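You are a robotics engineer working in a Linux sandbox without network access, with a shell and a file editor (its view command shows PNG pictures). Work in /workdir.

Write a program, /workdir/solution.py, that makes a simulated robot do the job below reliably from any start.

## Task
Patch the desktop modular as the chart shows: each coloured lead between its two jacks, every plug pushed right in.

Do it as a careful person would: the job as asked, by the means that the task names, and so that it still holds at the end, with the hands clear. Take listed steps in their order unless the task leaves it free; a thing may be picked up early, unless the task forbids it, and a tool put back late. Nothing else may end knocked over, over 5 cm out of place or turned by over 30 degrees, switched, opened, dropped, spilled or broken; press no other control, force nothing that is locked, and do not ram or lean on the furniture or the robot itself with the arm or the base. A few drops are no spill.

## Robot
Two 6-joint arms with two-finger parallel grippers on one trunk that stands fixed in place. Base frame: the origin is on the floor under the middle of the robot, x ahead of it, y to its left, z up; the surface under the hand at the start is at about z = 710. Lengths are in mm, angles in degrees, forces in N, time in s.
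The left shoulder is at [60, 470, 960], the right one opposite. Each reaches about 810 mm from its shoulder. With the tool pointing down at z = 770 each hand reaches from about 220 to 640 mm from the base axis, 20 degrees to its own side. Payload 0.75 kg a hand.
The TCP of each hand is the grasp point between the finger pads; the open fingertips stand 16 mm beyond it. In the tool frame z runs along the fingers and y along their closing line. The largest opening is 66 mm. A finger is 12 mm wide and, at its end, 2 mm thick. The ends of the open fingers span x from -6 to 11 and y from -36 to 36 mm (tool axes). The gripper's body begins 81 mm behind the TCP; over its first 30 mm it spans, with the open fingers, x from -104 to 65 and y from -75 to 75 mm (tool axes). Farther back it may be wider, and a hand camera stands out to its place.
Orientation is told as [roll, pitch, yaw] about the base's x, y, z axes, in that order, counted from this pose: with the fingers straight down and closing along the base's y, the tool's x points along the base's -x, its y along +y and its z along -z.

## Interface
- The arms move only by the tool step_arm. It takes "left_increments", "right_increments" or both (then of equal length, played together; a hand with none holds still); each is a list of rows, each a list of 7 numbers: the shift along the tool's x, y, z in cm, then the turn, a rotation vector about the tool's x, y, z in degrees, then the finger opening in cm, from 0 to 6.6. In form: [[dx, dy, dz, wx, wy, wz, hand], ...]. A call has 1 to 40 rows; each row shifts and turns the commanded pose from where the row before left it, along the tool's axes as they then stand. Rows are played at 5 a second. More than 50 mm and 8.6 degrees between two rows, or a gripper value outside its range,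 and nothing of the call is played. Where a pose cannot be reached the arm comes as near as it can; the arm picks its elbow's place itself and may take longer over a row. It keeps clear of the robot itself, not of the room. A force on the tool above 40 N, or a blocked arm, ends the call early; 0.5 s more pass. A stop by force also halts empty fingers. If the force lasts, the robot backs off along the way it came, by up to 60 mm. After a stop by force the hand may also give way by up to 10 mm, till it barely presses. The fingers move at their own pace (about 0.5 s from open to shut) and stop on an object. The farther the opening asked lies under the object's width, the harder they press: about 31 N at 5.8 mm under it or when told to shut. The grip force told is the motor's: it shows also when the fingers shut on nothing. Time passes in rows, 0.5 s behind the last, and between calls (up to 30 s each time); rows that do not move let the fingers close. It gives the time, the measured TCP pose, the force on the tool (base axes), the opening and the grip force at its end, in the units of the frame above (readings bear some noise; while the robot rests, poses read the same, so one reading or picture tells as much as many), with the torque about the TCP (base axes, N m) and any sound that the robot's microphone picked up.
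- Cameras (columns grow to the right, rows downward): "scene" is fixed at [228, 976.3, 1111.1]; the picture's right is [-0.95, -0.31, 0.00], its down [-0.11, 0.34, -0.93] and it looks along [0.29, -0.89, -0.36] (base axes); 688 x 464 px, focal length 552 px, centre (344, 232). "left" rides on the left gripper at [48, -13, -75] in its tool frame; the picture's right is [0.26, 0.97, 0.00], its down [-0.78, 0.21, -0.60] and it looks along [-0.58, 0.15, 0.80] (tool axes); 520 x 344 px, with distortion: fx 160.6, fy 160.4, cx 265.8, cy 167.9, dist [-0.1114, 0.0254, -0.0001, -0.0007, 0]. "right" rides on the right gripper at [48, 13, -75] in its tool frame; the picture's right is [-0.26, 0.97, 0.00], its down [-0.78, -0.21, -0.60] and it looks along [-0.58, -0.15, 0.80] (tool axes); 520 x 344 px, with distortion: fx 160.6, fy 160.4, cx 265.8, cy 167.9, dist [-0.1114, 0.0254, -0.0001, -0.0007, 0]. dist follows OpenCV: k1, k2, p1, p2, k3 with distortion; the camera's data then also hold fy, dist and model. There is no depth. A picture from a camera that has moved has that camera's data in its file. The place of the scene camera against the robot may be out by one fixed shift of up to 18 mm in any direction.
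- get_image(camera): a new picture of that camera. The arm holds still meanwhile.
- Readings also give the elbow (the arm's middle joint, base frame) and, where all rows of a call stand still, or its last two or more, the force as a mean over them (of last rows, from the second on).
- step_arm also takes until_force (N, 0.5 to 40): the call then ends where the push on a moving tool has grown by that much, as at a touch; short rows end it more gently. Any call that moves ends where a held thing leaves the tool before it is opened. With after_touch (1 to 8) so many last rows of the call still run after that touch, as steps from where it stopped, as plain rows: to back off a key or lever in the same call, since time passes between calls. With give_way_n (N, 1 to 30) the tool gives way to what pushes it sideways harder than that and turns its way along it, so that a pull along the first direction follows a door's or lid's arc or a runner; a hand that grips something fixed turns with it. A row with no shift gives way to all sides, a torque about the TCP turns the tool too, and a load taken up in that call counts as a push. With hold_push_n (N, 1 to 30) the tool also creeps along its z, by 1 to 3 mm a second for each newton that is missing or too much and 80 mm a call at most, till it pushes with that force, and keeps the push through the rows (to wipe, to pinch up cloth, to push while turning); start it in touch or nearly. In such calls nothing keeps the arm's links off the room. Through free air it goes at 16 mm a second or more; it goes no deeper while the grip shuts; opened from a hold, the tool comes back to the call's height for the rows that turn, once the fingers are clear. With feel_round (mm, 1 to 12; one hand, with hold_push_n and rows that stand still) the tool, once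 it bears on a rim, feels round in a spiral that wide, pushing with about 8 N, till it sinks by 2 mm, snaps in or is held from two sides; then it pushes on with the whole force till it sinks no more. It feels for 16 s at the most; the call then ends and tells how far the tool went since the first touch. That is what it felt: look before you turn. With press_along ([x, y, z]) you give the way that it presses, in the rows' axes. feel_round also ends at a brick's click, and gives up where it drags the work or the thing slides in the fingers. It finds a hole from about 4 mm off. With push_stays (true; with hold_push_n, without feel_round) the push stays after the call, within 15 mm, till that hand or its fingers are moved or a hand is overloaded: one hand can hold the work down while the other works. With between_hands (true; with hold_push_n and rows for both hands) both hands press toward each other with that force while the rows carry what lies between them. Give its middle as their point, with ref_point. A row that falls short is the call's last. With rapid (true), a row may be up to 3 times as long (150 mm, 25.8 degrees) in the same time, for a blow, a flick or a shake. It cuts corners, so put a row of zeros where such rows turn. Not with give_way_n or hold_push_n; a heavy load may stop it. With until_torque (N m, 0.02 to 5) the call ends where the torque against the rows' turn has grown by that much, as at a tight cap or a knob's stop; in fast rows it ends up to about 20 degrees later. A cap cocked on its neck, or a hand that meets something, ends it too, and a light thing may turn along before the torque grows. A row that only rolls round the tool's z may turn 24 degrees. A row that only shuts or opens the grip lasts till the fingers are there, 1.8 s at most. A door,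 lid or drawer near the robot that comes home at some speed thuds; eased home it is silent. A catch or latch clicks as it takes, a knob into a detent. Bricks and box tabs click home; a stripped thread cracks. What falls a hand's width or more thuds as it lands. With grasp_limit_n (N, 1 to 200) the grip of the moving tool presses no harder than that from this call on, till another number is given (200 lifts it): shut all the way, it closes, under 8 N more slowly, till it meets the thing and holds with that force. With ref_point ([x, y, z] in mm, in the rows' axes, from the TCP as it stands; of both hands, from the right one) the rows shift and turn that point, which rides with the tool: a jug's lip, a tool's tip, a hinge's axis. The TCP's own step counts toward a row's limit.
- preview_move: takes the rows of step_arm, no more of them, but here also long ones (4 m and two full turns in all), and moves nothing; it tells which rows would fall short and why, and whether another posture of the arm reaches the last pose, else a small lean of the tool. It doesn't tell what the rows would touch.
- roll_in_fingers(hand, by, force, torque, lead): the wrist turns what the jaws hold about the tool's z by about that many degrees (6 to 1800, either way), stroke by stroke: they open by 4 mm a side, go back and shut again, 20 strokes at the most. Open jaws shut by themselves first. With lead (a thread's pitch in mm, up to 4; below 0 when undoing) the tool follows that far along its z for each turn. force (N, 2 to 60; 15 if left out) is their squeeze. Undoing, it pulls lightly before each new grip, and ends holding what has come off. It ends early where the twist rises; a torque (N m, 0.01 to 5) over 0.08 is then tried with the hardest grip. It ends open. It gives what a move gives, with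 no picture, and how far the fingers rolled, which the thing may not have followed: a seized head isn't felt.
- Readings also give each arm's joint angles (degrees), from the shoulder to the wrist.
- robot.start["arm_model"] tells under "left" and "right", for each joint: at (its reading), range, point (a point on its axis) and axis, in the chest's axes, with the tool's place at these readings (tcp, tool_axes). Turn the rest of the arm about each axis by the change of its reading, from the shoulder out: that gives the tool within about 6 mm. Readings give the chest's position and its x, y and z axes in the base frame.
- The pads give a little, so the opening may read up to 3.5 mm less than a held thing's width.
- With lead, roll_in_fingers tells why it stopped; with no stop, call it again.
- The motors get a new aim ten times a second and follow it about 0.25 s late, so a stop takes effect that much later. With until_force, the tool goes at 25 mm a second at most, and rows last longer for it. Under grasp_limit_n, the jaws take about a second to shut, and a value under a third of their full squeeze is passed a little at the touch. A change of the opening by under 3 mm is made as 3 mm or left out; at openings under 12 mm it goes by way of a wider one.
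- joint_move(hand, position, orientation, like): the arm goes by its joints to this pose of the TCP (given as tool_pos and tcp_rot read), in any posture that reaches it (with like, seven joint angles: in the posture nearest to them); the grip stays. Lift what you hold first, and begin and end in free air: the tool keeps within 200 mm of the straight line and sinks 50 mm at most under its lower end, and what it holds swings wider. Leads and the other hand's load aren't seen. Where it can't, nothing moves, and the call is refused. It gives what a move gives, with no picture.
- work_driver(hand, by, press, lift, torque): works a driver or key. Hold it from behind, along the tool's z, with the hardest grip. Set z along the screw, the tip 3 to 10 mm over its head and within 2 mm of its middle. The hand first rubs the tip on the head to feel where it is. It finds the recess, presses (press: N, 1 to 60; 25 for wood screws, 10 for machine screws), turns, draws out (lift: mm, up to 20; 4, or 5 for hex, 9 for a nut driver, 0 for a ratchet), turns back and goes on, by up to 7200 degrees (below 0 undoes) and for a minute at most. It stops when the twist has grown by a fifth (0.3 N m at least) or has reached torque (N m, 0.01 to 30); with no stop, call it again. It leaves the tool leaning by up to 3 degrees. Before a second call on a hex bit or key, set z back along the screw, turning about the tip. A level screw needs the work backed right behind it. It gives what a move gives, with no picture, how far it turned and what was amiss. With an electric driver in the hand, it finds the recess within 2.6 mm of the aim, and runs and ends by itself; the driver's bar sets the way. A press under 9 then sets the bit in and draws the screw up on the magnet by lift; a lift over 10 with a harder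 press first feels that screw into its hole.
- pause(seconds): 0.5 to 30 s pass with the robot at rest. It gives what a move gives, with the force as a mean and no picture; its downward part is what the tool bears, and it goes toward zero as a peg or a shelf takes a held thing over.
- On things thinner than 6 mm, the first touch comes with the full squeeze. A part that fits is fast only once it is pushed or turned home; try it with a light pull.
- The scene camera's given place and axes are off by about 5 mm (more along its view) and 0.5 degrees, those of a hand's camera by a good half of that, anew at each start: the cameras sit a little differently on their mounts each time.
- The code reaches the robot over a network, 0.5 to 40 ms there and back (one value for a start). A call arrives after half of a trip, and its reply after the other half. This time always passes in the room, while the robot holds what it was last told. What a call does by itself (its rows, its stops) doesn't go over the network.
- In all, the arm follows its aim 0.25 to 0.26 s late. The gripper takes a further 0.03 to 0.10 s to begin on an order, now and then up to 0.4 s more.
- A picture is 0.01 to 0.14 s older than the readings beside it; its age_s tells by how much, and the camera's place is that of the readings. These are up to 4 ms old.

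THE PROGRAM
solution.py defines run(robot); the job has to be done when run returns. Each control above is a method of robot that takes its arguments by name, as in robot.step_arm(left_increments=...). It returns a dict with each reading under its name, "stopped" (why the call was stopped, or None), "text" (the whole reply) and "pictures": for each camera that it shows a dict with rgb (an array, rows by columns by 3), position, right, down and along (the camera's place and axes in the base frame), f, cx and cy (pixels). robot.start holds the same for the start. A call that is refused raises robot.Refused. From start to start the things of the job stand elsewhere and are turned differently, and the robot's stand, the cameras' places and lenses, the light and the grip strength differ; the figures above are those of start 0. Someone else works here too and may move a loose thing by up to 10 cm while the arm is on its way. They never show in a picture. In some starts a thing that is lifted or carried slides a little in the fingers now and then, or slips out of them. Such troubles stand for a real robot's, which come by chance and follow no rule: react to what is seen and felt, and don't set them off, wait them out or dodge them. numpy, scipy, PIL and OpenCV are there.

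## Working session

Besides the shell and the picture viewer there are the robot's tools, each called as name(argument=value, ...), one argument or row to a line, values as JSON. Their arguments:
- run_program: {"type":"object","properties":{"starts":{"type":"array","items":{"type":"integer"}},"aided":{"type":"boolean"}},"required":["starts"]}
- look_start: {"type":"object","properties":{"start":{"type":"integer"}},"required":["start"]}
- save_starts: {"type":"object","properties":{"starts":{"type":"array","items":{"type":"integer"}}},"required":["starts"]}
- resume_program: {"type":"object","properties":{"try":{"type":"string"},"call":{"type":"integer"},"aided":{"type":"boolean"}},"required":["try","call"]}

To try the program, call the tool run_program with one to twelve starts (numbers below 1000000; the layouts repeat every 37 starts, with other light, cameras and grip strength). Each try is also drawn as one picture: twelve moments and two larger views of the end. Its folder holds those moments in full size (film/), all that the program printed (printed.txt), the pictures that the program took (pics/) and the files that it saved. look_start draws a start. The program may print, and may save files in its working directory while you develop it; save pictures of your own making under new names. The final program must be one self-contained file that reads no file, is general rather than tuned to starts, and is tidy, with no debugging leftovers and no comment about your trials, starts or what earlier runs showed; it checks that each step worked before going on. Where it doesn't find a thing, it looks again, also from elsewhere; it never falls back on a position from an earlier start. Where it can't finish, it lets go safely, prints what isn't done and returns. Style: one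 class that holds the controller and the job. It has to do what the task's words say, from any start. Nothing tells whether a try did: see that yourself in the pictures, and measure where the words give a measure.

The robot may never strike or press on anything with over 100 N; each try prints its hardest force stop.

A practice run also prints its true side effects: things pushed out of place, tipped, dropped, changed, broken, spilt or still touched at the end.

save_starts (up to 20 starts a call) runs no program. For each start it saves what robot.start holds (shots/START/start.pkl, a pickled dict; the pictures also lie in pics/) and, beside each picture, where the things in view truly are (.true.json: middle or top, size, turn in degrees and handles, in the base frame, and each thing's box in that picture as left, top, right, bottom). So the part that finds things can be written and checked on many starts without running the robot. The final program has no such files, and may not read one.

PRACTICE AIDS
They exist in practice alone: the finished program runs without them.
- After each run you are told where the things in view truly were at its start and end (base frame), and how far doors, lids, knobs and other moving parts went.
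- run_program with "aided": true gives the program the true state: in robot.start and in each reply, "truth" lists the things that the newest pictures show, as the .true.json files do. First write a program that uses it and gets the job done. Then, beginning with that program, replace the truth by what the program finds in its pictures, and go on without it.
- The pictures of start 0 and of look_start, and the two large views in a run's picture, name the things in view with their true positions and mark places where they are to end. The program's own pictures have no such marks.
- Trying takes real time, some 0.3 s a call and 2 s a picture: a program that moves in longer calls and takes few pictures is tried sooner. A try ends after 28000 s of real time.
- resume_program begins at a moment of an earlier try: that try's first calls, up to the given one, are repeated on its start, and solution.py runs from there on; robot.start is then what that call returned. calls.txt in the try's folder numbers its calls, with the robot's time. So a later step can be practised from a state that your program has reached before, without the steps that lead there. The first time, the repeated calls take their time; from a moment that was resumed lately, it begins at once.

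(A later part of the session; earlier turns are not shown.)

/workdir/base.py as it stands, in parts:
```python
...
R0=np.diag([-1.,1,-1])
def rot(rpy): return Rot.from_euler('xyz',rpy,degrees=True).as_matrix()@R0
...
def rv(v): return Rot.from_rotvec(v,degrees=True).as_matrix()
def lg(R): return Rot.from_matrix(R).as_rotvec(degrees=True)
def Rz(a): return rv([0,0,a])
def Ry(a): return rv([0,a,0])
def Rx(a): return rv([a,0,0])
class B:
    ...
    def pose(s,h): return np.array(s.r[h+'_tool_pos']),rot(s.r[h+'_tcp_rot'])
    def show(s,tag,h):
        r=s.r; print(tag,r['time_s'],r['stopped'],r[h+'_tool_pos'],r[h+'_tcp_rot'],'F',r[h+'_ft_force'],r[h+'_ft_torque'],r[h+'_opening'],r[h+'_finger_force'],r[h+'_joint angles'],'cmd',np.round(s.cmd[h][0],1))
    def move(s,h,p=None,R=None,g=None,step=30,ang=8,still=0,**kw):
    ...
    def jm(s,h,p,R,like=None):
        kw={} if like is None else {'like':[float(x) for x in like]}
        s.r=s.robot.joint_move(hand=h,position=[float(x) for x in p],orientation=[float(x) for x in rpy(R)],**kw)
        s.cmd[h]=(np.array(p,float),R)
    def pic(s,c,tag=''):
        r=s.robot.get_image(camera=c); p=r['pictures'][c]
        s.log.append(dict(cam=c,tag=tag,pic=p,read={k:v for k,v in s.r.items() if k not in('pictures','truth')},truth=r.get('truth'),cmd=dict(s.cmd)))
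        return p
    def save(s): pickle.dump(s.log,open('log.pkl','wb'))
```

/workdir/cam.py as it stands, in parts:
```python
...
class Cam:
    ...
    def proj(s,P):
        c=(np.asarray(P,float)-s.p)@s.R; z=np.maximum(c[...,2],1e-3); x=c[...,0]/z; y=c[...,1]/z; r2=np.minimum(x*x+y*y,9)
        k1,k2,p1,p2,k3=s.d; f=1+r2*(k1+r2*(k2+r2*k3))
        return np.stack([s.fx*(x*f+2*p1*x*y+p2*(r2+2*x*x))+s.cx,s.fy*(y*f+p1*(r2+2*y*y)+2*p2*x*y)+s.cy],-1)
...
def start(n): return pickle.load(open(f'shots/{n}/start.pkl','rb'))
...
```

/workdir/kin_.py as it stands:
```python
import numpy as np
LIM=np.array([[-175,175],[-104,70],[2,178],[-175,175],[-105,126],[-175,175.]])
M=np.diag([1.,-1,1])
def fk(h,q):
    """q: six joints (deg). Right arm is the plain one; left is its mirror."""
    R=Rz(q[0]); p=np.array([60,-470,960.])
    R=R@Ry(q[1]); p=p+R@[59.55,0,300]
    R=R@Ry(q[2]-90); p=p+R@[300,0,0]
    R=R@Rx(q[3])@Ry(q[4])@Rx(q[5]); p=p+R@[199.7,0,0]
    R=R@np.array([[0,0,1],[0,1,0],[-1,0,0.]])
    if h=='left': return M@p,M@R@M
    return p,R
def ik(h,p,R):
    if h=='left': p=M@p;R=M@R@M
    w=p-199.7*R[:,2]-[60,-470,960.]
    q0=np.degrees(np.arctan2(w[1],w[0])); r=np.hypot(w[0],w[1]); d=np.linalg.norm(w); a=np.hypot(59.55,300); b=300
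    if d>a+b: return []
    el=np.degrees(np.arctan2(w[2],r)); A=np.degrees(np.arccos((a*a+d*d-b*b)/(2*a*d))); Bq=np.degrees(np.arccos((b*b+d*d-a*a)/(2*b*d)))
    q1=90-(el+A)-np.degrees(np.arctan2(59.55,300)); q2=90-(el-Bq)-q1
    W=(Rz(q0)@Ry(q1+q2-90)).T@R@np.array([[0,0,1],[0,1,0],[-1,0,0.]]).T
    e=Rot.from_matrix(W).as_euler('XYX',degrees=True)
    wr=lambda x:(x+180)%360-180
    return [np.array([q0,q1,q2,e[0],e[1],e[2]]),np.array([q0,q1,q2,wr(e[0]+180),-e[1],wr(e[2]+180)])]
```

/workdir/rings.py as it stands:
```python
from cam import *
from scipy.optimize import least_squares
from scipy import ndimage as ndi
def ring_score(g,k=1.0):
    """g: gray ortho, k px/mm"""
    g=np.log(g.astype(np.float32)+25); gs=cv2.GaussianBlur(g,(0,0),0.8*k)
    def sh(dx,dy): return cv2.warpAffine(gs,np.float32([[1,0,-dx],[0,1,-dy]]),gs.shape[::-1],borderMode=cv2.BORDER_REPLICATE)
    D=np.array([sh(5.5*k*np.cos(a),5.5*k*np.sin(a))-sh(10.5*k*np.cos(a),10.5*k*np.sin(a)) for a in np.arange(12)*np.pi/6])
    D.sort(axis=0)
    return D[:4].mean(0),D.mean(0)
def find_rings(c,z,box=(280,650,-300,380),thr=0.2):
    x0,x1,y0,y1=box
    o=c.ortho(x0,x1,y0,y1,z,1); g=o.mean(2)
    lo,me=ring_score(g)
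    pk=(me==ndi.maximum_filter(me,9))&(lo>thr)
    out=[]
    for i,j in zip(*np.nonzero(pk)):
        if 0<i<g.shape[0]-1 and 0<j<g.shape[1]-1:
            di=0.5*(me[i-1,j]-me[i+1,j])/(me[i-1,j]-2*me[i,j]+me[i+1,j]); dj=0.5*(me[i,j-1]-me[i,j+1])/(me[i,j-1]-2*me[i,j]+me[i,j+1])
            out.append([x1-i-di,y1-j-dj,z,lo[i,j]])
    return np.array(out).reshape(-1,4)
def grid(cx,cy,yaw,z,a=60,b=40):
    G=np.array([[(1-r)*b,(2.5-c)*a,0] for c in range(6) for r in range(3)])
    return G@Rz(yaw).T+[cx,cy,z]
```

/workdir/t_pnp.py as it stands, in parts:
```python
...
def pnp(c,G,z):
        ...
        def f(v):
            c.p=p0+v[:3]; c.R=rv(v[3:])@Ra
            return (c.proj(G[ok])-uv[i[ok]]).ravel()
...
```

View /workdir/v/a.png

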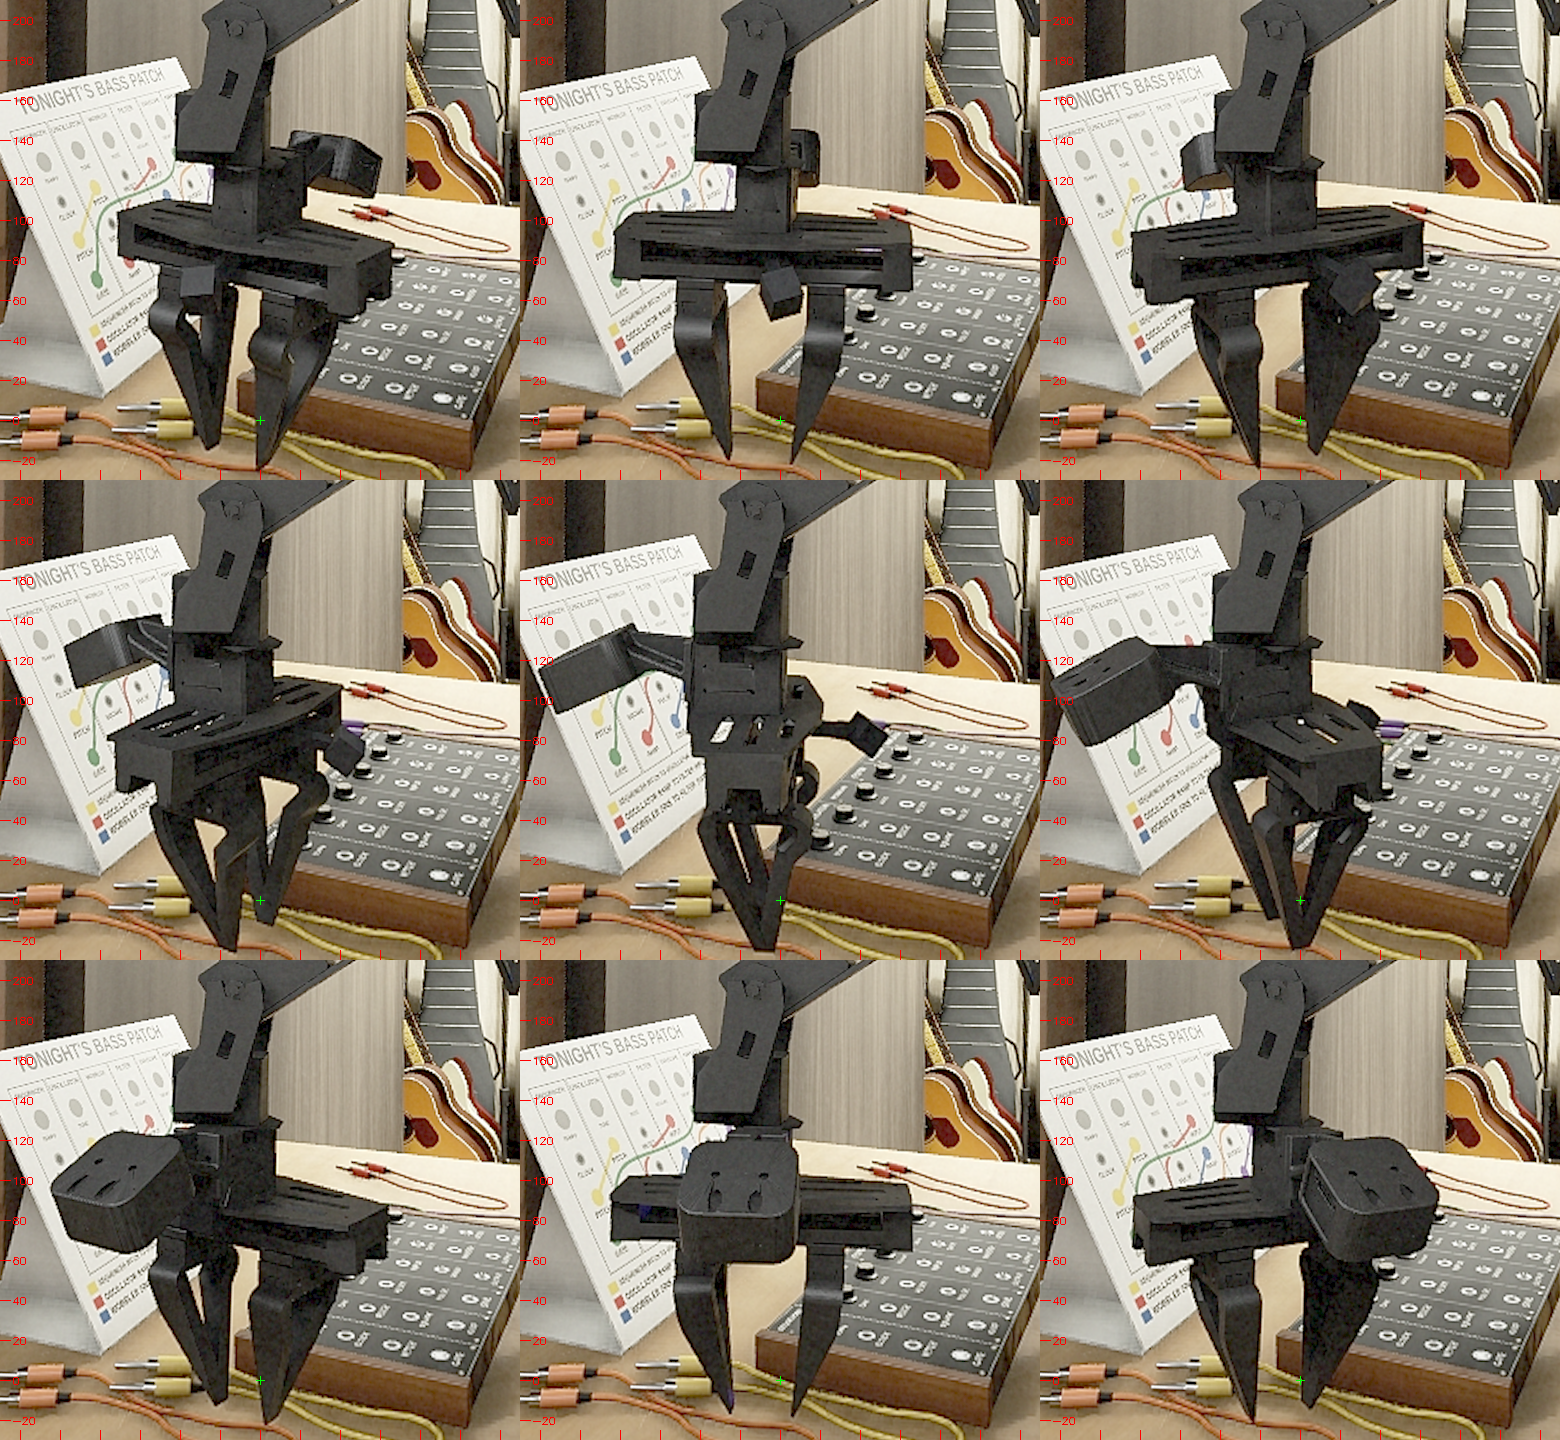

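```bash
cd /workdir
cat > exp3.py <<'E'
def run(robot):
    b=B(robot); rng=np.random.default_rng(1)
    for h,sg in(('left',1),('right',-1)):
        o='right' if h=='left' else 'left'
        b.jm(o,[350,-430*sg,1000],R0,[0,0,0,90,0,90,0]); b.grip[h]=66
        S=[]
        while len(S)<45:
            p=np.array([rng.uniform(330,480),rng.uniform(-60,260)*sg+30,rng.uniform(830,960)])
            yaw=rng.uniform(-100,60)*sg; til=rng.uniform(-20,60); rol=rng.uniform(-180,180)
            R=Rz(yaw)@Ry(-til)@R0@Rz(rol)
            c=p+R@[48,-13*sg,-75]; al=R@[-0.58,0.15*sg,0.8]; dn=R@[-0.78,0.21*sg,-0.6]
            v=np.array([413,55,742])-c; v/=np.linalg.norm(v)
            if not(-0.65<v@dn<-0.15 and v@al>0.7): continue
            if (p+R@[-100,0,-98])[2]<830 or c[2]<830 or (p+R@[-100,0,-98])[0]>540: continue
            Q=[q for q in ik(h,p,R) if np.all(q>LIM[:,0]+8) and np.all(q<LIM[:,1]-8) and abs(q[4])>12]
            if Q: S.append(Q[rng.integers(len(Q))])
        cur=np.delete(b.r[h+'_joint angles'],2)
        while S:
            i=int(np.argmin([np.linalg.norm(q-cur) for q in S])); q=S.pop(i)
            try:
                if np.abs(q-cur).max()>50:
                    for qq in(cur,q):
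                        u=qq.copy(); u[1]=min(u[1],15)-10; u[2]=min(u[2],85); p,R=fk(h,u); b.jm(h,p,R,np.insert(u,2,0))
                p,R=fk(h,q); b.jm(h,p,R,np.insert(q,2,0))
            except robot.Refused as e: print('ref',e); continue
            cur=q; b.r=robot.pause(seconds=0.5); b.pic(h); b.log[-1]['q']=q
        u=cur.copy(); u[1]=min(u[1],15)-10; u[2]=min(u[2],85); p,R=fk(h,u); b.jm(h,p,R,np.insert(u,2,0))
    b.save()
E
cat base.py kin_.py exp3.py > solution.py
```

```text
(no output)
```

run_program(
  starts=[10,47],
)

```text
start 10: the program ran to its end; ended at 315 s after 331 calls; force stops 0; side effects: none; picture: runs/006_start10/film.png
truly, at the start (base frame, mm): blue patch lead middle [569.0, 433.0, 716.0]; blue patch plug middle [705.0, 404.0, 717.0], turned -95.0 degrees; blue patch plug middle [701.0, 364.0, 717.0], turned -95.0 degrees; orange patch lead middle [418.0, 360.0, 714.0]; orange patch plug middle [559.0, 409.0, 717.0], turned -77.0 degrees; orange patch plug middle [564.0, 375.0, 717.0], turned -77.0 degrees; yellow patch lead middle [421.0, 311.0, 714.0]; yellow patch plug middle [569.0, 324.0, 717.0], turned -90.0 degrees; yellow patch plug middle [568.0, 289.0, 717.0], turned -90.0 degrees; purple patch lead middle [416.0, -212.0, 713.0]; purple patch plug middle [563.0, -193.0, 717.0], turned -90.0 degrees; purple patch plug middle [563.0, -233.0, 717.0], turned -90.0 degrees; green patch lead middle [429.0, -291.0, 713.0]; green patch plug middle [576.0, -271.0, 717.0], turned -90.0 degrees; green patch plug middle [575.0, -311.0, 717.0], turned -90.0 degrees; red patch lead middle [320.0, -460.0, 713.0]
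truly, at the end (base frame, mm): blue patch lead middle [569.0, 433.0, 716.0]; blue patch plug middle [705.0, 404.0, 717.0], turned -95.0 degrees; blue patch plug middle [701.0, 364.0, 717.0], turned -95.0 degrees; orange patch lead middle [418.0, 360.0, 714.0]; orange patch plug middle [559.0, 409.0, 717.0], turned -77.0 degrees; orange patch plug middle [564.0, 375.0, 717.0], turned -77.0 degrees; yellow patch lead middle [421.0, 311.0, 714.0]; yellow patch plug middle [569.0, 324.0, 717.0], turned -90.0 degrees; yellow patch plug middle [568.0, 289.0, 717.0], turned -90.0 degrees; purple patch lead middle [416.0, -212.0, 713.0]; purple patch plug middle [563.0, -193.0, 717.0], turned -90.0 degrees; purple patch plug middle [563.0, -233.0, 717.0], turned -90.0 degrees; green patch lead middle [429.0, -291.0, 713.0]; green patch plug middle [576.0, -271.0, 717.0], turned -90.0 degrees; sequencer tempo knob middle [509.0, 198.0, 749.0], turned to 135.0 degrees (shut 0.0, open 270.0); oscillator tune knob middle [503.0, 137.0, 749.0], turned to 135.0 degrees (shut 0.0, open 270.0)
truly, parts that move: sequencer tempo knob turns from 0 (shut) to 270 (open) degrees: 135 at the start, 135 to 135 on the way, 135 at the end; oscillator tune knob turns from 0 (shut) to 270 (open) degrees: 135 at the start, 135 to 135 on the way, 135 at the end
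ref it found no way there; nothing moved

start 47: the program ran to its end; ended at 311 s after 328 calls; force stops 1, the hardest at 40 N; side effects: none; picture: runs/006_start47/film.png
truly, at the start (base frame, mm): blue patch lead middle [569.0, 433.0, 716.0]; blue patch plug middle [705.0, 403.0, 717.0], turned -95.0 degrees; blue patch plug middle [701.0, 363.0, 717.0], turned -95.0 degrees; orange patch lead middle [418.0, 359.0, 714.0]; orange patch plug middle [559.0, 409.0, 717.0], turned -77.0 degrees; orange patch plug middle [564.0, 375.0, 717.0], turned -77.0 degrees; yellow patch lead middle [422.0, 310.0, 714.0]; yellow patch plug middle [569.0, 324.0, 717.0], turned -90.0 degrees; yellow patch plug middle [568.0, 289.0, 717.0], turned -90.0 degrees; purple patch lead middle [416.0, -212.0, 713.0]; purple patch plug middle [563.0, -193.0, 717.0], turned -90.0 degrees; purple patch plug middle [563.0, -233.0, 717.0], turned -90.0 degrees; green patch lead middle [428.0, -291.0, 713.0]; green patch plug middle [575.0, -271.0, 717.0], turned -90.0 degrees; green patch plug middle [575.0, -311.0, 717.0], turned -90.0 degrees; red patch lead middle [319.0, -460.0, 713.0]
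truly, at the end (base frame, mm): blue patch lead middle [569.0, 433.0, 716.0]; blue patch plug middle [705.0, 403.0, 717.0], turned -95.0 degrees; blue patch plug middle [701.0, 363.0, 717.0], turned -95.0 degrees; orange patch lead middle [418.0, 359.0, 714.0]; orange patch plug middle [559.0, 409.0, 717.0], turned -77.0 degrees; orange patch plug middle [564.0, 375.0, 717.0], turned -77.0 degrees; yellow patch lead middle [422.0, 310.0, 714.0]; yellow patch plug middle [569.0, 324.0, 717.0], turned -90.0 degrees; yellow patch plug middle [568.0, 289.0, 717.0], turned -90.0 degrees; purple patch lead middle [416.0, -212.0, 713.0]; purple patch plug middle [563.0, -193.0, 717.0], turned -90.0 degrees; purple patch plug middle [563.0, -233.0, 717.0], turned -90.0 degrees; green patch lead middle [428.0, -291.0, 713.0]; green patch plug middle [575.0, -271.0, 717.0], turned -90.0 degrees; green patch plug middle [575.0, -311.0, 717.0], turned -90.0 degrees; red patch lead middle [319.0, -460.0, 713.0]
ref it found no way there; nothing moved
ref it found no way there; nothing moved
```

```bash
cd /workdir; cat > t_cal.py <<'E'
from t_pnp import *
from kin import *
G=grid(413,55,-6.2,742,62,42)
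for run in('006_start10','006_start47'):
    L=pickle.load(open(f'runs/{run}/log.pkl','rb')); D=[]
    for l in L:
        c=Cam(l['pic']); p0,Ra=c.p.copy(),c.R.copy(); r=pnp(c,G,742)
        if r is None or r[1]<8 or r[2]>0.25: continue
        h=l['cam']; D.append(dict(h=h,q=np.delete(l['read'][h+'_joint angles'],2),qc=l['q'],p0=p0,R0=Ra,p=c.p,R=c.R,G=r[3],uv=r[4],read=l['read'],rms=r[2]))
    print(run,len(L),len(D)); pickle.dump(D,open(f'cal_{run}.pkl','wb'))
E
python3 t_cal.py
cat > t_cal2.py <<'E'
from rings import *
from kin import *
import sys
np.set_printoptions(suppress=True,linewidth=200,precision=2)
def frames(h,q):
    R=Rz(q[0]); p=np.array([60,-470,960.]); P=[p.copy()]; A=[R[:,2]]
    R=R@Ry(q[1]); P.append(p.copy()); A.append(R[:,1]); e=p+R@[59.55,0,300]
    R=R@Ry(q[2]-90); P.append(e); A.append(R[:,1]); w=e+R@[300,0,0]
    R=R@Rx(q[3]); P.append(w);A.append(R[:,0]); R=R@Ry(q[4]); P.append(w);A.append(R[:,1]); R=R@Rx(q[5]); P.append(w);A.append(R[:,0])
    P=np.array(P);A=np.array(A); t=w+R@[199.7,0,0]; T=R@np.array([[0,0,1],[0,1,0],[-1,0,0.]])
    ms=[(1,(p+e)/2,0.8),(2,e+(w-e)*0.35,0.32),(3,e+(w-e)*0.85,0.41),(4,w+(t-w)*0.23,0.11),(5,t+T@[-12,0,-90],0.55)]
    tau=np.array([sum(np.cross((c-P[j])/1000,[0,0,-9.81*m])@A[j] for k,c,m in ms if k>=j) for j in range(6)])
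    if h=='left': P=P@M; A=-A@M
    return P,A,tau
if __name__=='__main__':
  for run in('006_start10','006_start47'):
    D=pickle.load(open(f'cal_{run}.pkl','rb'))
    for h in('left','right'):
        d=[x for x in D if x['h']==h]; J=[];Y=[];T=[]
        for x in d:
            P,A,tau=frames(h,x['q']); Rt=fk(h,x['q'])[1]
            Jq=np.concatenate([np.cross(A,x['p0']-P)*np.pi/180,A],1).T
            Jm=np.block([[Rt,np.zeros((3,3))],[np.zeros((3,3)),Rt]])
            Jp=np.concatenate([np.eye(3),np.zeros((3,3))]);
            Jr=np.concatenate([np.cross(np.eye(3),x['p0']-[413,55,742])*np.pi/180,np.eye(3)],1).T
            J.append((Jq,Jm,Jp,Jr,tau,x['qc']-x['q'])); Y.append(np.concatenate([x['p']-x['p0'],lg(x['R']@x['R0'].T)]))
        Y=np.array(Y); W=np.array([1,1,1,3,3,3.])
        for name,f in(('off',lambda j:[j[0],j[1],j[2]]),('off+base',lambda j:[j[0],j[1],j[2],j[3]]),('off+tau',lambda j:[j[0],j[1],j[2],(j[0]*j[4])[:,1:]]),('off+sgn',lambda j:[j[0],j[1],j[2],(j[0]*np.tanh(j[4]/0.05))[:,1:]]),('off+dir',lambda j:[j[0],j[1],j[2],j[0]*j[5]])):
            A=np.concatenate([np.concatenate(f(j),1)*W[:,None] for j in J]); y=(Y*W).ravel()
            v=np.linalg.solve(A.T@A+0.01*np.eye(A.shape[1]),A.T@y); r=(y-A@v).reshape(-1,6)/W
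            print(run,h,len(d),name,'res',r.std(0),'off',v[:6],'mount',v[6:12],'panel',v[12:15],v[15:])
E
python3 t_cal2.py
```

```text
006_start10 89 80
006_start47 88 74
006_start10 left 41 off res [0.6  0.41 0.42 0.1  0.15 0.07] off [ 0.58 -0.05  0.37 -1.7   1.13 -1.51] mount [-0.37  0.29  4.83  0.06  0.25 -1.1 ] panel [12.21  1.64 -1.62] []
006_start10 left 41 off+base res [0.6  0.41 0.4  0.09 0.15 0.07] off [-0.54  0.03  0.41 -1.64  1.13 -1.18] mount [-0.3   0.55  4.74  0.07  0.25 -0.78] panel [ 4.86 -5.44 -0.71] [-0.04 -0.14 -1.14]
006_start10 left 41 off+tau res [0.6  0.41 0.42 0.09 0.14 0.07] off [ 0.59 -0.11  0.39 -1.71  1.13 -1.58] mount [-0.36  0.21  4.65  0.06  0.26 -1.19] panel [12.34  1.63 -1.86] [ 0.01  0.   -0.23 -0.18 -0.47]
006_start10 left 41 off+sgn res [0.61 0.41 0.42 0.09 0.14 0.07] off [ 0.58 -0.03  0.19 -1.71  1.13 -1.53] mount [-0.35  0.27  4.73  0.06  0.26 -1.13] panel [12.27  1.64 -1.71] [-0.03  0.19 -0.02 -0.03 -0.03]
006_start10 left 41 off+dir res [0.59 0.41 0.41 0.09 0.15 0.07] off [ 0.57 -0.06  0.36 -1.7   1.13 -1.5 ] mount [-0.36  0.3   4.76  0.06  0.26 -1.09] panel [12.21  1.62 -1.71] [-0.05 -0.   -0.02  0.11  0.01  0.05]
006_start10 right 39 off res [0.75 0.54 0.48 0.14 0.17 0.08] off [ 0.53 -0.33  0.5  -1.45 -1.   -0.76] mount [-3.31 -0.96 -1.43  0.03 -0.11 -0.92] panel [ 5.09  2.47 -2.49] []
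006_start10 right 39 off+base res [0.73 0.53 0.47 0.14 0.17 0.07] off [ 0.32 -0.48  0.45 -1.51 -1.01 -1.1 ] mount [-3.4  -0.65 -1.41  0.03 -0.11 -0.6 ] panel [ 2.24  3.35 -4.32] [-0.09  0.2   0.19]
006_start10 right 39 off+tau res [0.73 0.53 0.49 0.14 0.17 0.07] off [ 0.51 -0.2   0.42 -1.45 -1.   -0.96] mount [-3.35 -0.82 -1.4   0.04 -0.11 -0.74] panel [ 4.9   2.52 -2.27] [-0.01  0.02  0.26 -0.19  0.8 ]
006_start10 right 39 off+sgn res [0.73 0.53 0.49 0.14 0.17 0.08] off [ 0.52 -0.17  0.25 -1.45 -1.   -0.99] mount [-3.36 -0.79 -1.41  0.04 -0.11 -0.7 ] panel [ 5.03  2.55 -2.48] [-0.17  0.25  0.05 -0.03  0.05]
006_start10 right 39 off+dir res [0.72 0.52 0.49 0.13 0.17 0.08] off [ 0.53 -0.34  0.51 -1.45 -1.   -0.75] mount [-3.31 -0.97 -1.4   0.03 -0.11 -0.93] panel [ 5.11  2.53 -2.51] [-0.05  0.01 -0.   -0.21  0.01 -0.02]
006_start47 left 39 off res [0.77 0.45 0.36 0.11 0.19 0.07] off [ 0.64  0.03  0.31 -1.6   1.12 -0.6 ] mount [ 1.77  0.47 -5.74 -0.35 -0.34 -0.16] panel [11.81  1.93 -1.84] []
006_start47 left 39 off+base res [0.76 0.45 0.34 0.1  0.18 0.07] off [-0.46  0.25  0.36 -1.54  1.12 -0.16] mount [ 1.87  0.83 -5.81 -0.34 -0.34  0.28] panel [ 4.91 -5.52  0.47] [-0.15 -0.24 -1.12]
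006_start47 left 39 off+tau res [0.77 0.45 0.37 0.1  0.18 0.07] off [ 0.64 -0.03  0.31 -1.61  1.11 -0.62] mount [ 1.79  0.44 -5.97 -0.35 -0.33 -0.18] panel [11.89  1.88 -2.1 ] [ 0.01  0.01 -0.32 -0.17  0.28]
006_start47 left 39 off+sgn res [0.78 0.44 0.37 0.1  0.18 0.07] off [ 0.64  0.01  0.16 -1.61  1.11 -0.6 ] mount [ 1.8   0.47 -5.87 -0.35 -0.33 -0.16] panel [11.81  1.9  -1.92] [ 0.01  0.16 -0.04 -0.03 -0.  ]
006_start47 left 39 off+dir res [0.76 0.45 0.33 0.11 0.18 0.07] off [ 0.64 -0.02  0.33 -1.6   1.12 -0.57] mount [ 1.81  0.49 -5.9  -0.35 -0.33 -0.13] panel [11.87  1.83 -2.07] [ 0.03 -0.02 -0.04  0.11  0.06  0.1 ]
006_start47 right 35 off res [0.63 0.45 0.5  0.12 0.15 0.08] off [ 0.63 -0.24  0.5  -1.5  -0.99 -1.74] mount [ 1.87 -0.67 -9.02  0.06 -0.11  0.04] panel [ 5.79  2.57 -1.18] []
006_start47 right 35 off+base res [0.63 0.46 0.5  0.11 0.13 0.08] off [ 0.34 -0.7   0.53 -1.51 -0.98 -1.74] mount [ 1.87 -0.64 -8.92  0.05 -0.11  0.06] panel [ 2.1   3.13 -5.99] [-0.34  0.28  0.3 ]
006_start47 right 35 off+tau res [0.62 0.45 0.49 0.12 0.14 0.08] off [ 0.61 -0.16  0.39 -1.49 -0.98 -1.63] mount [ 1.87 -0.78 -8.85  0.06 -0.12 -0.07] panel [ 5.74  2.67 -0.99] [-0.01  0.04  0.49  0.02  0.12]
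006_start47 right 35 off+sgn res [0.63 0.46 0.49 0.12 0.13 0.08] off [ 0.62 -0.13  0.26 -1.49 -0.98 -1.77] mount [ 1.84 -0.66 -8.86  0.06 -0.12  0.07] panel [ 5.8   2.65 -1.1 ] [-0.13  0.26  0.1   0.01  0.02]
006_start47 right 35 off+dir res [0.61 0.44 0.5  0.12 0.15 0.08] off [ 0.62 -0.25  0.52 -1.49 -0.98 -1.72] mount [ 1.84 -0.67 -8.9   0.05 -0.12  0.03] panel [ 5.81  2.58 -1.1 ] [ 0.09  0.    0.04 -0.15 -0.07 -0.04]
```

```bash
cd /workdir
cat > t_cal3.py <<'E'
from rings import *
from kin import *
np.set_printoptions(suppress=True,linewidth=200,precision=2)
def mount(h):
    sg=1 if h=='left' else -1
    al=np.array([-0.5773,0.1529*sg,0.8021]); r=np.array([0.256*sg,0.9667,0]); R=np.array([r,np.cross(al,r),al]).T; u,_,v=np.linalg.svd(R)
    return np.array([48.1,-12.75*sg,-74.4]),u@v
for run in('006_start10','006_start47'):
    D=pickle.load(open(f'cal_{run}.pkl','rb'))
    for h in('left','right'):
        E=[]
        for x in D:
            if x['h']!=h: continue
            p,R=fk(h,x['q']); p2=np.array(x['read'][h+'_tool_pos']); R2=rot(x['read'][h+'_tcp_rot'])
            E.append(np.concatenate([R.T@(x['p0']-p),lg(R.T@x['R0']@mount(h)[1].T),R2.T@(x['p0']-p2),lg(R2.T@x['R0']@mount(h)[1].T),R.T@(p2-p)]))
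        print(h,np.mean(E,0),'\n    ',np.std(E,0))
    st=start(10)
    cams={h:Cam(st['pictures'][h]) for h in('left','right')}
    G0=grid(413,55,-6.2,742,62,42)
    for mode in('joints','campose','toolpose'):
        for x in D:
            h=x['h']; mp,mR=mount(h)
            if mode=='joints': x['qq']=x['q']; continue
            if mode=='campose': R=x['R0']@mR.T; p=x['p0']-R@mp
            else: p=np.array(x['read'][h+'_tool_pos']); R=rot(x['read'][h+'_tcp_rot'])
            x['qq']=min(ik(h,p,R),key=lambda q:np.abs(q-x['q']).max())
        def f(v):
            out=[]
            for x in D:
                h=x['h']; u=v[4:16] if h=='left' else v[16:28]; mp,mR=mount(h)
                p,R=fk(h,x['qq']+u[:6]); c=cams[h]; c.p=p+R@(mp+u[6:9]); c.R=R@rv(u[9:])@mR
                G=(x['G']-[413,55,742])@Rz(v[3]).T+[413,55,742]+v[:3]
                out.append((c.proj(G)-x['uv']).ravel())
            pr=np.array([.7,.7,.7,1.5,1.5,1.5,3,3,5,.3,.3,.3])
            return np.concatenate(out+[v[4:16]/pr,v[16:]/pr])
        r=least_squares(f,np.zeros(28),loss='soft_l1')
        print(run,mode,'rms %.3f'%r.fun[:-24].std(),'panel',r.x[:4]+[413,55,742,-6.2],'\n  L',r.x[4:16],'\n  R',r.x[16:])
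    v=r.x; print('knobs in panel frame',(np.array([[509,198,749],[503,137,749]])-v[:3]-[413,55,742])@Rz(v[3]-6.2))
E
python3 t_cal3.py
```

```text
left [ 48.1  -12.92 -74.17   0.01  -0.    -0.1   48.17 -12.88 -74.27   0.01   0.04  -0.05  -0.12  -0.     0.05] 
     [0.55 0.65 0.4  0.06 0.07 0.04 0.52 0.6  0.28 0.05 0.07 0.03 0.29 0.31 0.29]
right [ 48.29  12.78 -74.2   -0.01   0.01   0.02  48.26  12.71 -74.29  -0.01   0.04  -0.03  -0.01   0.02   0.07] 
     [0.35 0.26 0.28 0.07 0.08 0.05 0.22 0.23 0.17 0.06 0.08 0.04 0.32 0.22 0.24]
006_start10 joints rms 0.345 panel [404.23  56.01 744.42  -5.63] 
  L [ 0.17 -0.17  0.42 -1.66  1.11 -0.22 -0.11  1.03  5.37  0.05  0.25  0.  ] 
  R [ 1.11 -0.27  0.36 -1.56 -1.02 -1.65 -3.15 -0.5  -0.88 -0.02 -0.13 -0.05]
006_start10 campose rms 0.226 panel [404.24  56.11 743.74  -5.6 ] 
  L [ 0.09 -0.16  0.43 -1.64  1.12 -0.36  0.11  0.94  5.55  0.01  0.2   0.01] 
  R [ 1.04 -0.15  0.28 -1.54 -1.01 -1.7  -3.4  -0.38 -1.    0.04 -0.11 -0.05]
006_start10 toolpose rms 0.256 panel [404.39  56.23 744.68  -5.63] 
  L [ 0.13 -0.23  0.46 -1.63  1.11 -0.32  0.09  0.96  5.32  0.04  0.27  0.  ] 
  R [ 1.1  -0.24  0.3  -1.55 -1.02 -1.7  -3.2  -0.3  -0.97  0.04 -0.1  -0.05]
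knobs in panel frame [[ 90.21 151.35   4.32]
 [ 90.22  90.05   4.32]]
left [ 48.08 -12.81 -74.15  -0.    -0.01  -0.    48.13 -12.82 -74.16  -0.     0.04   0.04  -0.1    0.06  -0.03] 
     [0.67 0.55 0.33 0.1  0.08 0.05 0.64 0.54 0.28 0.09 0.08 0.03 0.27 0.26 0.25]
right [ 48.45  12.81 -74.06  -0.03  -0.02   0.07  48.43  12.77 -74.22  -0.04   0.03   0.05  -0.04   0.     0.11] 
     [0.35 0.39 0.3  0.11 0.08 0.05 0.26 0.25 0.17 0.1  0.08 0.05 0.3  0.35 0.33]
006_start47 joints rms 0.354 panel [404.55  56.24 744.84  -5.66] 
  L [ 0.11 -0.31  0.49 -1.62  1.12 -0.46  1.53  0.36 -4.35 -0.38 -0.27  0.01] 
  R [ 1.1  -0.17  0.21 -1.57 -0.99 -1.71  2.75 -0.45 -8.93  0.08 -0.23 -0.04]
006_start47 campose rms 0.232 panel [404.81  55.76 743.7   -5.72] 
  L [ 0.14 -0.19  0.44 -1.58  1.11 -0.49  1.56  0.49 -4.29 -0.37 -0.26  0.01] 
  R [ 1.01 -0.12  0.27 -1.59 -1.01 -1.75  1.91 -0.41 -8.9   0.11 -0.1  -0.04]
006_start47 toolpose rms 0.242 panel [404.31  56.12 744.72  -5.66] 
  L [ 0.13 -0.27  0.48 -1.61  1.12 -0.51  1.71  0.44 -4.51 -0.34 -0.25  0.01] 
  R [ 1.11 -0.25  0.3  -1.56 -1.01 -1.72  2.11 -0.45 -8.85  0.08 -0.04 -0.04]
knobs in panel frame [[ 90.18 151.51   4.28]
 [ 90.23  90.22   4.28]]
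```

```bash
cd /workdir; python3 - <<'E'
s=open('t_cal3.py').read()
s=s.replace("for mode in('joints','campose','toolpose')","for mode in('campose',)").replace("G=(x['G']-[413,55,742])@Rz(v[3]).T+[413,55,742]+v[:3]","G=(((x['G']-[413,55,742])@Rz(-6.2))*[1+v[28]/42,1+v[29]/62,1])@Rz(v[3]-6.2).T+[413,55,742]+v[:3]").replace("v[16:]/pr","v[16:28]/pr").replace("np.zeros(28)","np.zeros(30)").replace("print(h,np.mean(E,0),'\\n    ',np.std(E,0))","pass")
s=s.replace("p,R=fk(h,x['qq']+u[:6])","c=cams[h]; c.fx=160.6*(1+v[30]/100);c.fy=160.4*(1+v[30]/100); p,R=fk(h,x['qq']+u[:6])").replace("np.zeros(30)","np.zeros(31)")
s+="""
    R=r.fun[:-24].reshape(-1,2); i=0; o=[]
    for x in D:
        n=len(x['G']); o.append((R[i:i+n].mean(0),R[i:i+n].std(0))); i+=n
    o=np.array(o); print('per-picture mean shift rms',o[:,0].std(0),'within',np.sqrt((o[:,1]**2).mean(0)))
"""
exec(s)
E
```

```text
006_start10 campose rms 0.224 panel [404.3   56.14 743.87  -5.59] 
  L [ 0.08 -0.19  0.45 -1.64  1.12 -0.36  0.2   0.87  5.28  0.01  0.23  0.01] 
  R [ 1.04 -0.17  0.28 -1.54 -1.01 -1.71 -3.32 -0.36 -1.29  0.03 -0.09 -0.05 -0.    0.04  0.16]
knobs in panel frame [[ 90.37 151.39   5.13]
 [ 90.35  90.1    5.13]]
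per-picture mean shift rms [0.14 0.18] within [0.16 0.16]
006_start47 campose rms 0.229 panel [404.93  55.76 743.86  -5.72] 
  L [ 0.13 -0.22  0.45 -1.58  1.12 -0.5   1.68  0.42 -4.65 -0.37 -0.23  0.01] 
  R [ 1.   -0.15  0.28 -1.59 -1.01 -1.76  2.01 -0.4  -9.26  0.1  -0.07 -0.04  0.03  0.06  0.17]
knobs in panel frame [[ 89.39 151.9    5.14]
 [ 89.49  90.6    5.14]]
per-picture mean shift rms [0.15 0.17] within [0.17 0.17]
```

```bash
cd /workdir
cat > exp4.py <<'E'
np.set_printoptions(suppress=True,linewidth=200,precision=1)
OFF={'left':np.array([.09,-.16,.43,-1.64,1.12,-.36]),'right':np.array([1.04,-.15,.28,-1.54,-1.01,-1.7])}
PAN=(np.array([404.3,56.1,743.8]),-5.6)
def jack(c,r): return PAN[0]+Rz(PAN[1])@[(1-r)*42,(2.5-c)*62,0]
class C(B):
    def q(s,h):
        q=np.delete(s.r[h+'_joint angles'],2); return min(ik(h,*s.pose(h)),key=lambda u:np.abs(u-q).max()) if abs(q[4])>8 else q
    def true(s,h): return fk(h,s.q(h)+OFF[h])
    def sol(s,h,p,R,near=None):
        near=s.q(h) if near is None else near
        Q=[q-OFF[h] for q in ik(h,np.array(p,float),R)]; Q=[q for q in Q if np.all(q>LIM[:,0]+2) and np.all(q<LIM[:,1]-2)]
        return min(Q,key=lambda u:np.abs(u-near).sum())
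    def goq(s,h,q): p,R=fk(h,q); s.jm(h,p,R,np.insert(q,2,0))
    def go(s,h,p,R): s.goq(h,s.sol(h,p,R))
    def line(s,h,p,R,**kw): s.move(h,*fk(h,s.sol(h,p,R)),**kw)
    def rel(s,h,d,**kw): s.move(h,s.cmd[h][0]+d,**kw)
    def settle(s,h,p,R,n=4):
        for i in range(n):
            pt,Rt=s.true(h); e=p-pt; w=lg(R@Rt.T); print('  settle',e,w,s.r[h+'_ft_force'])
            if np.linalg.norm(e)<0.7 or i==n-1: break
            s.move(h,s.cmd[h][0]+e,rv(w)@s.cmd[h][1],still=1)
    def plugs(s,name):
        for t in s.log[-1]['truth']:
            if t['name'].startswith(name) and 'plug' in t['name']: print('    truth',t['centre'],t['yaw'],t['tilt'])
    def look(s,h,eye,at,yaw):
        sg=1 if h=='left' else -1
        best=None
        v=np.array(at,float)-eye; v/=np.linalg.norm(v)
        al=np.array([-0.5773,0.1529*sg,0.8021]); dn=np.array([-0.776,0.2055*sg,-0.597]); a=al-0.45*dn; a/=np.linalg.norm(a)
        for roll in range(0,360,10):
            R=rv(v*roll)@Rot.align_vectors([v],[a])[0].as_matrix(); p=eye-R@[48,-13*sg,-74.4]
            low=min((p+R@x)[2] for x in([0,0,16],[-100,0,-98],[0,75,-70],[0,-75,-70]))
            for q in ik(h,p,R):
                if np.all(q>LIM[:,0]+5) and np.all(q<LIM[:,1]-5) and (best is None or low>best[0]): best=(low,q)
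        return best[1]
def run(robot):
    b=C(robot); h='left'; a=50
    b.move('right',g=14,still=1)
    for P,J in(([569,324+3,717],jack(1,0)),([568,289+3,717],jack(0,1))):
        P=np.array(P,float); d=np.array([1.,0,0]); R=Ry(-a)@R0
        tcp=P+d*(-22)+[0,0,9.5]
        b.go(h,tcp+[-30,0,130],R); b.move(h,g=30,still=1); b.pic(h,'high'); b.plugs('yellow')
        tr=[t for t in b.log[-1]['truth'] if t['name']=='yellow patch plug' and t['centre'][2]<735]
        t=min(tr,key=lambda t:np.linalg.norm(np.array(t['centre'])-P)); P=np.array(t['centre'])+[0,3,0]; yaw=t['yaw']+90; d=Rz(yaw)@[1,0,0]; R=Rz(yaw)@Ry(-a)@R0
        tcp=P+d*(-22)+[0,0,9.5]
        b.go(h,tcp+[0,0,60],R); b.line(h,tcp+[0,0,20],R,still=1); b.settle(h,tcp+[0,0,20],R); b.pic(h,'above')
        b.rel(h,[0,0,-20],step=5,still=1); b.show('down',h); print(b.true(h)[0]-tcp); b.pic(h,'down')
        b.move(h,g=0,still=5); b.show('shut',h); b.pic(h,'shut'); b.pic('scene'); b.plugs('yellow')
        pt,Rt=b.true(h); dt=Rt.T@d; tip=Rt.T@(P+40*d-pt); print('in hand',dt*100,tip)
        b.rel(h,[0,0,40],step=10); b.pic(h,'lift'); b.plugs('yellow'); print(b.true(h)[0]+b.true(h)[1]@(tip-40*dt))
        b.go(h,tcp+[-30,0,130],R)
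        Ri=Rz(-30)@Ry(-(90-a))@R0@Rz(180); Ri=Rot.align_vectors([[0,0,-1]],[Ri@dt])[0].as_matrix()@Ri
        pi=J-Ri@tip
        q0=b.q(h); q1=b.sol(h,pi+[0,0,80],Ri); print(q0,q1)
        for f in(0.33,0.66,1): b.goq(h,q0+(q1-q0)*f); b.pic('scene')
        b.pic(h,'turned')
        b.line(h,pi+[0,0,12],Ri,step=15,still=1); b.settle(h,pi+[0,0,12],Ri)
        b.goq('right',b.look('right',J+[-20,-150,150],J+[0,0,15],0))
        b.pic(h,'over'); b.pic('right','over'); b.pic('scene'); b.plugs('yellow'); print('jack',J,'expected centre',J+[0,0,52])
        for i in range(12):
            b.rel(h,[0,0,-5],step=2.5,still=1); pt,Rt=b.true(h); print('push',pt+Rt@tip-J,b.r[h+'_ft_force'],b.r[h+'_opening'],b.r['stopped'],[v for k,v in b.r.items() if 'sound' in k or 'hear' in k])
            if i%2: b.pic('right','push'); b.plugs('yellow')
            if b.r['stopped'] or b.r[h+'_ft_force'][2]>30: break
        print(b.r['text'][-300:])
        b.pic(h,'in')
        b.move(h,*b.pose(h),still=1); b.move(h,g=34,still=3); b.pic('right','open'); b.plugs('yellow')
        b.rel(h,-b.cmd[h][1][:,2]*90,step=15); b.pic('right','back'); b.pic('scene'); b.plugs('yellow')
        b.rel(h,[0,0,70])
        b.save()
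E
cat base.py kin_.py exp4.py > solution.py
```

```text
(no output)
```

run_program(
  starts=[10],
  aided=true,
)

```text
start 10: the program crashed; ended at 49 s after 60 calls; force stops 0; side effects: none; picture: runs/007_start10/film.png
truly, at the start (base frame, mm): blue patch lead middle [569.0, 433.0, 716.0]; blue patch plug middle [705.0, 404.0, 717.0], turned -95.0 degrees; blue patch plug middle [701.0, 364.0, 717.0], turned -95.0 degrees; orange patch lead middle [418.0, 360.0, 714.0]; orange patch plug middle [559.0, 409.0, 717.0], turned -77.0 degrees; orange patch plug middle [564.0, 375.0, 717.0], turned -77.0 degrees; yellow patch lead middle [421.0, 311.0, 714.0]; yellow patch plug middle [569.0, 324.0, 717.0], turned -90.0 degrees; yellow patch plug middle [568.0, 289.0, 717.0], turned -90.0 degrees; purple patch lead middle [416.0, -212.0, 713.0]; purple patch plug middle [563.0, -193.0, 717.0], turned -90.0 degrees; purple patch plug middle [563.0, -233.0, 717.0], turned -90.0 degrees; green patch lead middle [429.0, -291.0, 713.0]; green patch plug middle [576.0, -271.0, 717.0], turned -90.0 degrees; green patch plug middle [575.0, -311.0, 717.0], turned -90.0 degrees; red patch lead middle [320.0, -460.0, 713.0]
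truly, at the end (base frame, mm): blue patch lead middle [569.0, 433.0, 716.0]; blue patch plug middle [705.0, 404.0, 717.0], turned -95.0 degrees; blue patch plug middle [701.0, 364.0, 717.0], turned -96.0 degrees; orange patch lead middle [434.0, 313.0, 725.0]; orange patch plug middle [549.0, 404.0, 717.0], turned -62.0 degrees; orange patch plug middle [564.0, 377.0, 717.0], turned -57.0 degrees; yellow patch lead middle [420.0, 219.0, 764.0]; yellow patch plug middle [459.0, 141.0, 765.0], turned 47.0 degrees; yellow patch plug middle [576.0, 267.0, 717.0], turned 91.0 degrees; purple patch lead middle [416.0, -212.0, 713.0]; purple patch plug middle [563.0, -193.0, 717.0], turned -90.0 degrees; purple patch plug middle [563.0, -233.0, 717.0], turned -90.0 degrees; green patch lead middle [429.0, -291.0, 713.0]; green patch plug middle [575.0, -311.0, 717.0], turned -90.0 degrees; red patch lead middle [320.0, -460.0, 713.0]; red patch plug middle [443.0, -378.0, 717.0], turned -64.0 degrees
-0.3 -0.2] [0.0, 0.5, 1.2]
  settle [ 0.2 -0.3  1.1] [-0.  -0.1  0.1] [1.5, 0.0, 1.3]
  settle [ 1.4 -0.   1.9] [-0.2 -0.2  0.2] [0.1, 0.4, 0.9]
    truth [458.0, 141.0, 799.0] 53.0 1
    truth [575.0, 265.0, 717.0] 90.0 90
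jack [455.2 144.6 743.8] expected centre [455.2 144.6 795.8]
push [-0.8 -0.   7. ] [-1.2, 0.3, 2.7] 12.4 None []
push [-1.2 -0.1  2.2] [0.2, 1.1, 2.3] 12.4 None []
    truth [458.0, 141.0, 791.0] 53.0 1
    truth [575.0, 265.0, 717.0] 90.0 90
push [-2.4  0.5 -3.5] [-2.1, 2.7, 3.2] 12.4 None []
push [-1.9 -0.2 -6.5] [-1.4, 1.9, 4.5] 12.4 None []
    truth [458.0, 141.0, 782.0] 52.0 1
    truth [575.0, 265.0, 717.0] 90.0 90
push [ -2.5   1.4 -13.2] [-0.3, 2.2, 4.9] 12.4 None []
push [ -2.1   0.7 -17.2] [-3.5, 3.9, 7.6] 12.4 None []
    truth [458.0, 141.0, 772.0] 51.0 1
    truth [576.0, 265.0, 717.0] 90.0 90
push [ -2.1   1.  -21.7] [-4.1, 3.9, 7.4] 12.4 None []
push [ -0.6   0.1 -23.4] [-4.8, 5.3, 12.0] 12.2 None []
    truth [459.0, 141.0, 765.0] 50.0 1
    truth [576.0, 265.0, 717.0] 90.0 90
push [  0.9  -0.3 -24.3] [-8.9, 9.3, 18.1] 12.2 None []
push [  2.1  -1.5 -25.3] [-16.5, 14.0, 27.7] 12.2 None []
    truth [460.0, 141.0, 765.0] 47.0 2
    truth [576.0, 264.0, 717.0] 90.0 90
push [  3.   -2.3 -26.4] [-17.2, 15.5, 30.1] 12.2 None []

right_finger_force: 0.0
right_joint angles: [50.0, 53.0, 0.0, 52.0, 23.8, 47.2, -64.0]
right_elbow: [237.1, -259.1, 1093.0]
left joints allow a turn about the tool's z of: [320.0, -30.0]
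chest position: [-0.9, 0.1, 959.9]
chest axes: [[1.0, 0.0, 0.0009], [0.0, 1.0, -0.0002], [-0.0009, 0.0002, 1.0]]
    truth [459.0, 141.0, 765.0] 47.0 1
    truth [576.0, 263.0, 717.0] 90.0 90
    truth [459.0, 141.0, 765.0] 47.0 1
    truth [576.0, 267.0, 717.0] 91.0 90
    truth [459.0, 141.0, 765.0] 47.0 1
    truth [576.0, 267.0, 717.0] 91.0 90
Traceback (most recent call last):
  File "solution.py", line 111, in run
    b.go(h,tcp+[0,0,60],R); b.line(h,tcp+[0,0,20],R,still=1); b.settle(h,tcp+[0,0,20],R); b.pic(h,'above')
    ~~~~^^^^^^^^^^^^^^^^^^
  File "solution.py", line 79, in go
    def go(s,h,p,R): s.goq(h,s.sol(h,p,R))
                             ~~~~~^^^^^^^
  File "solution.py", line 77, in sol
    return min(Q,key=lambda u:np.abs(u-near).sum())
ValueError: min() iterable argument is empty
```

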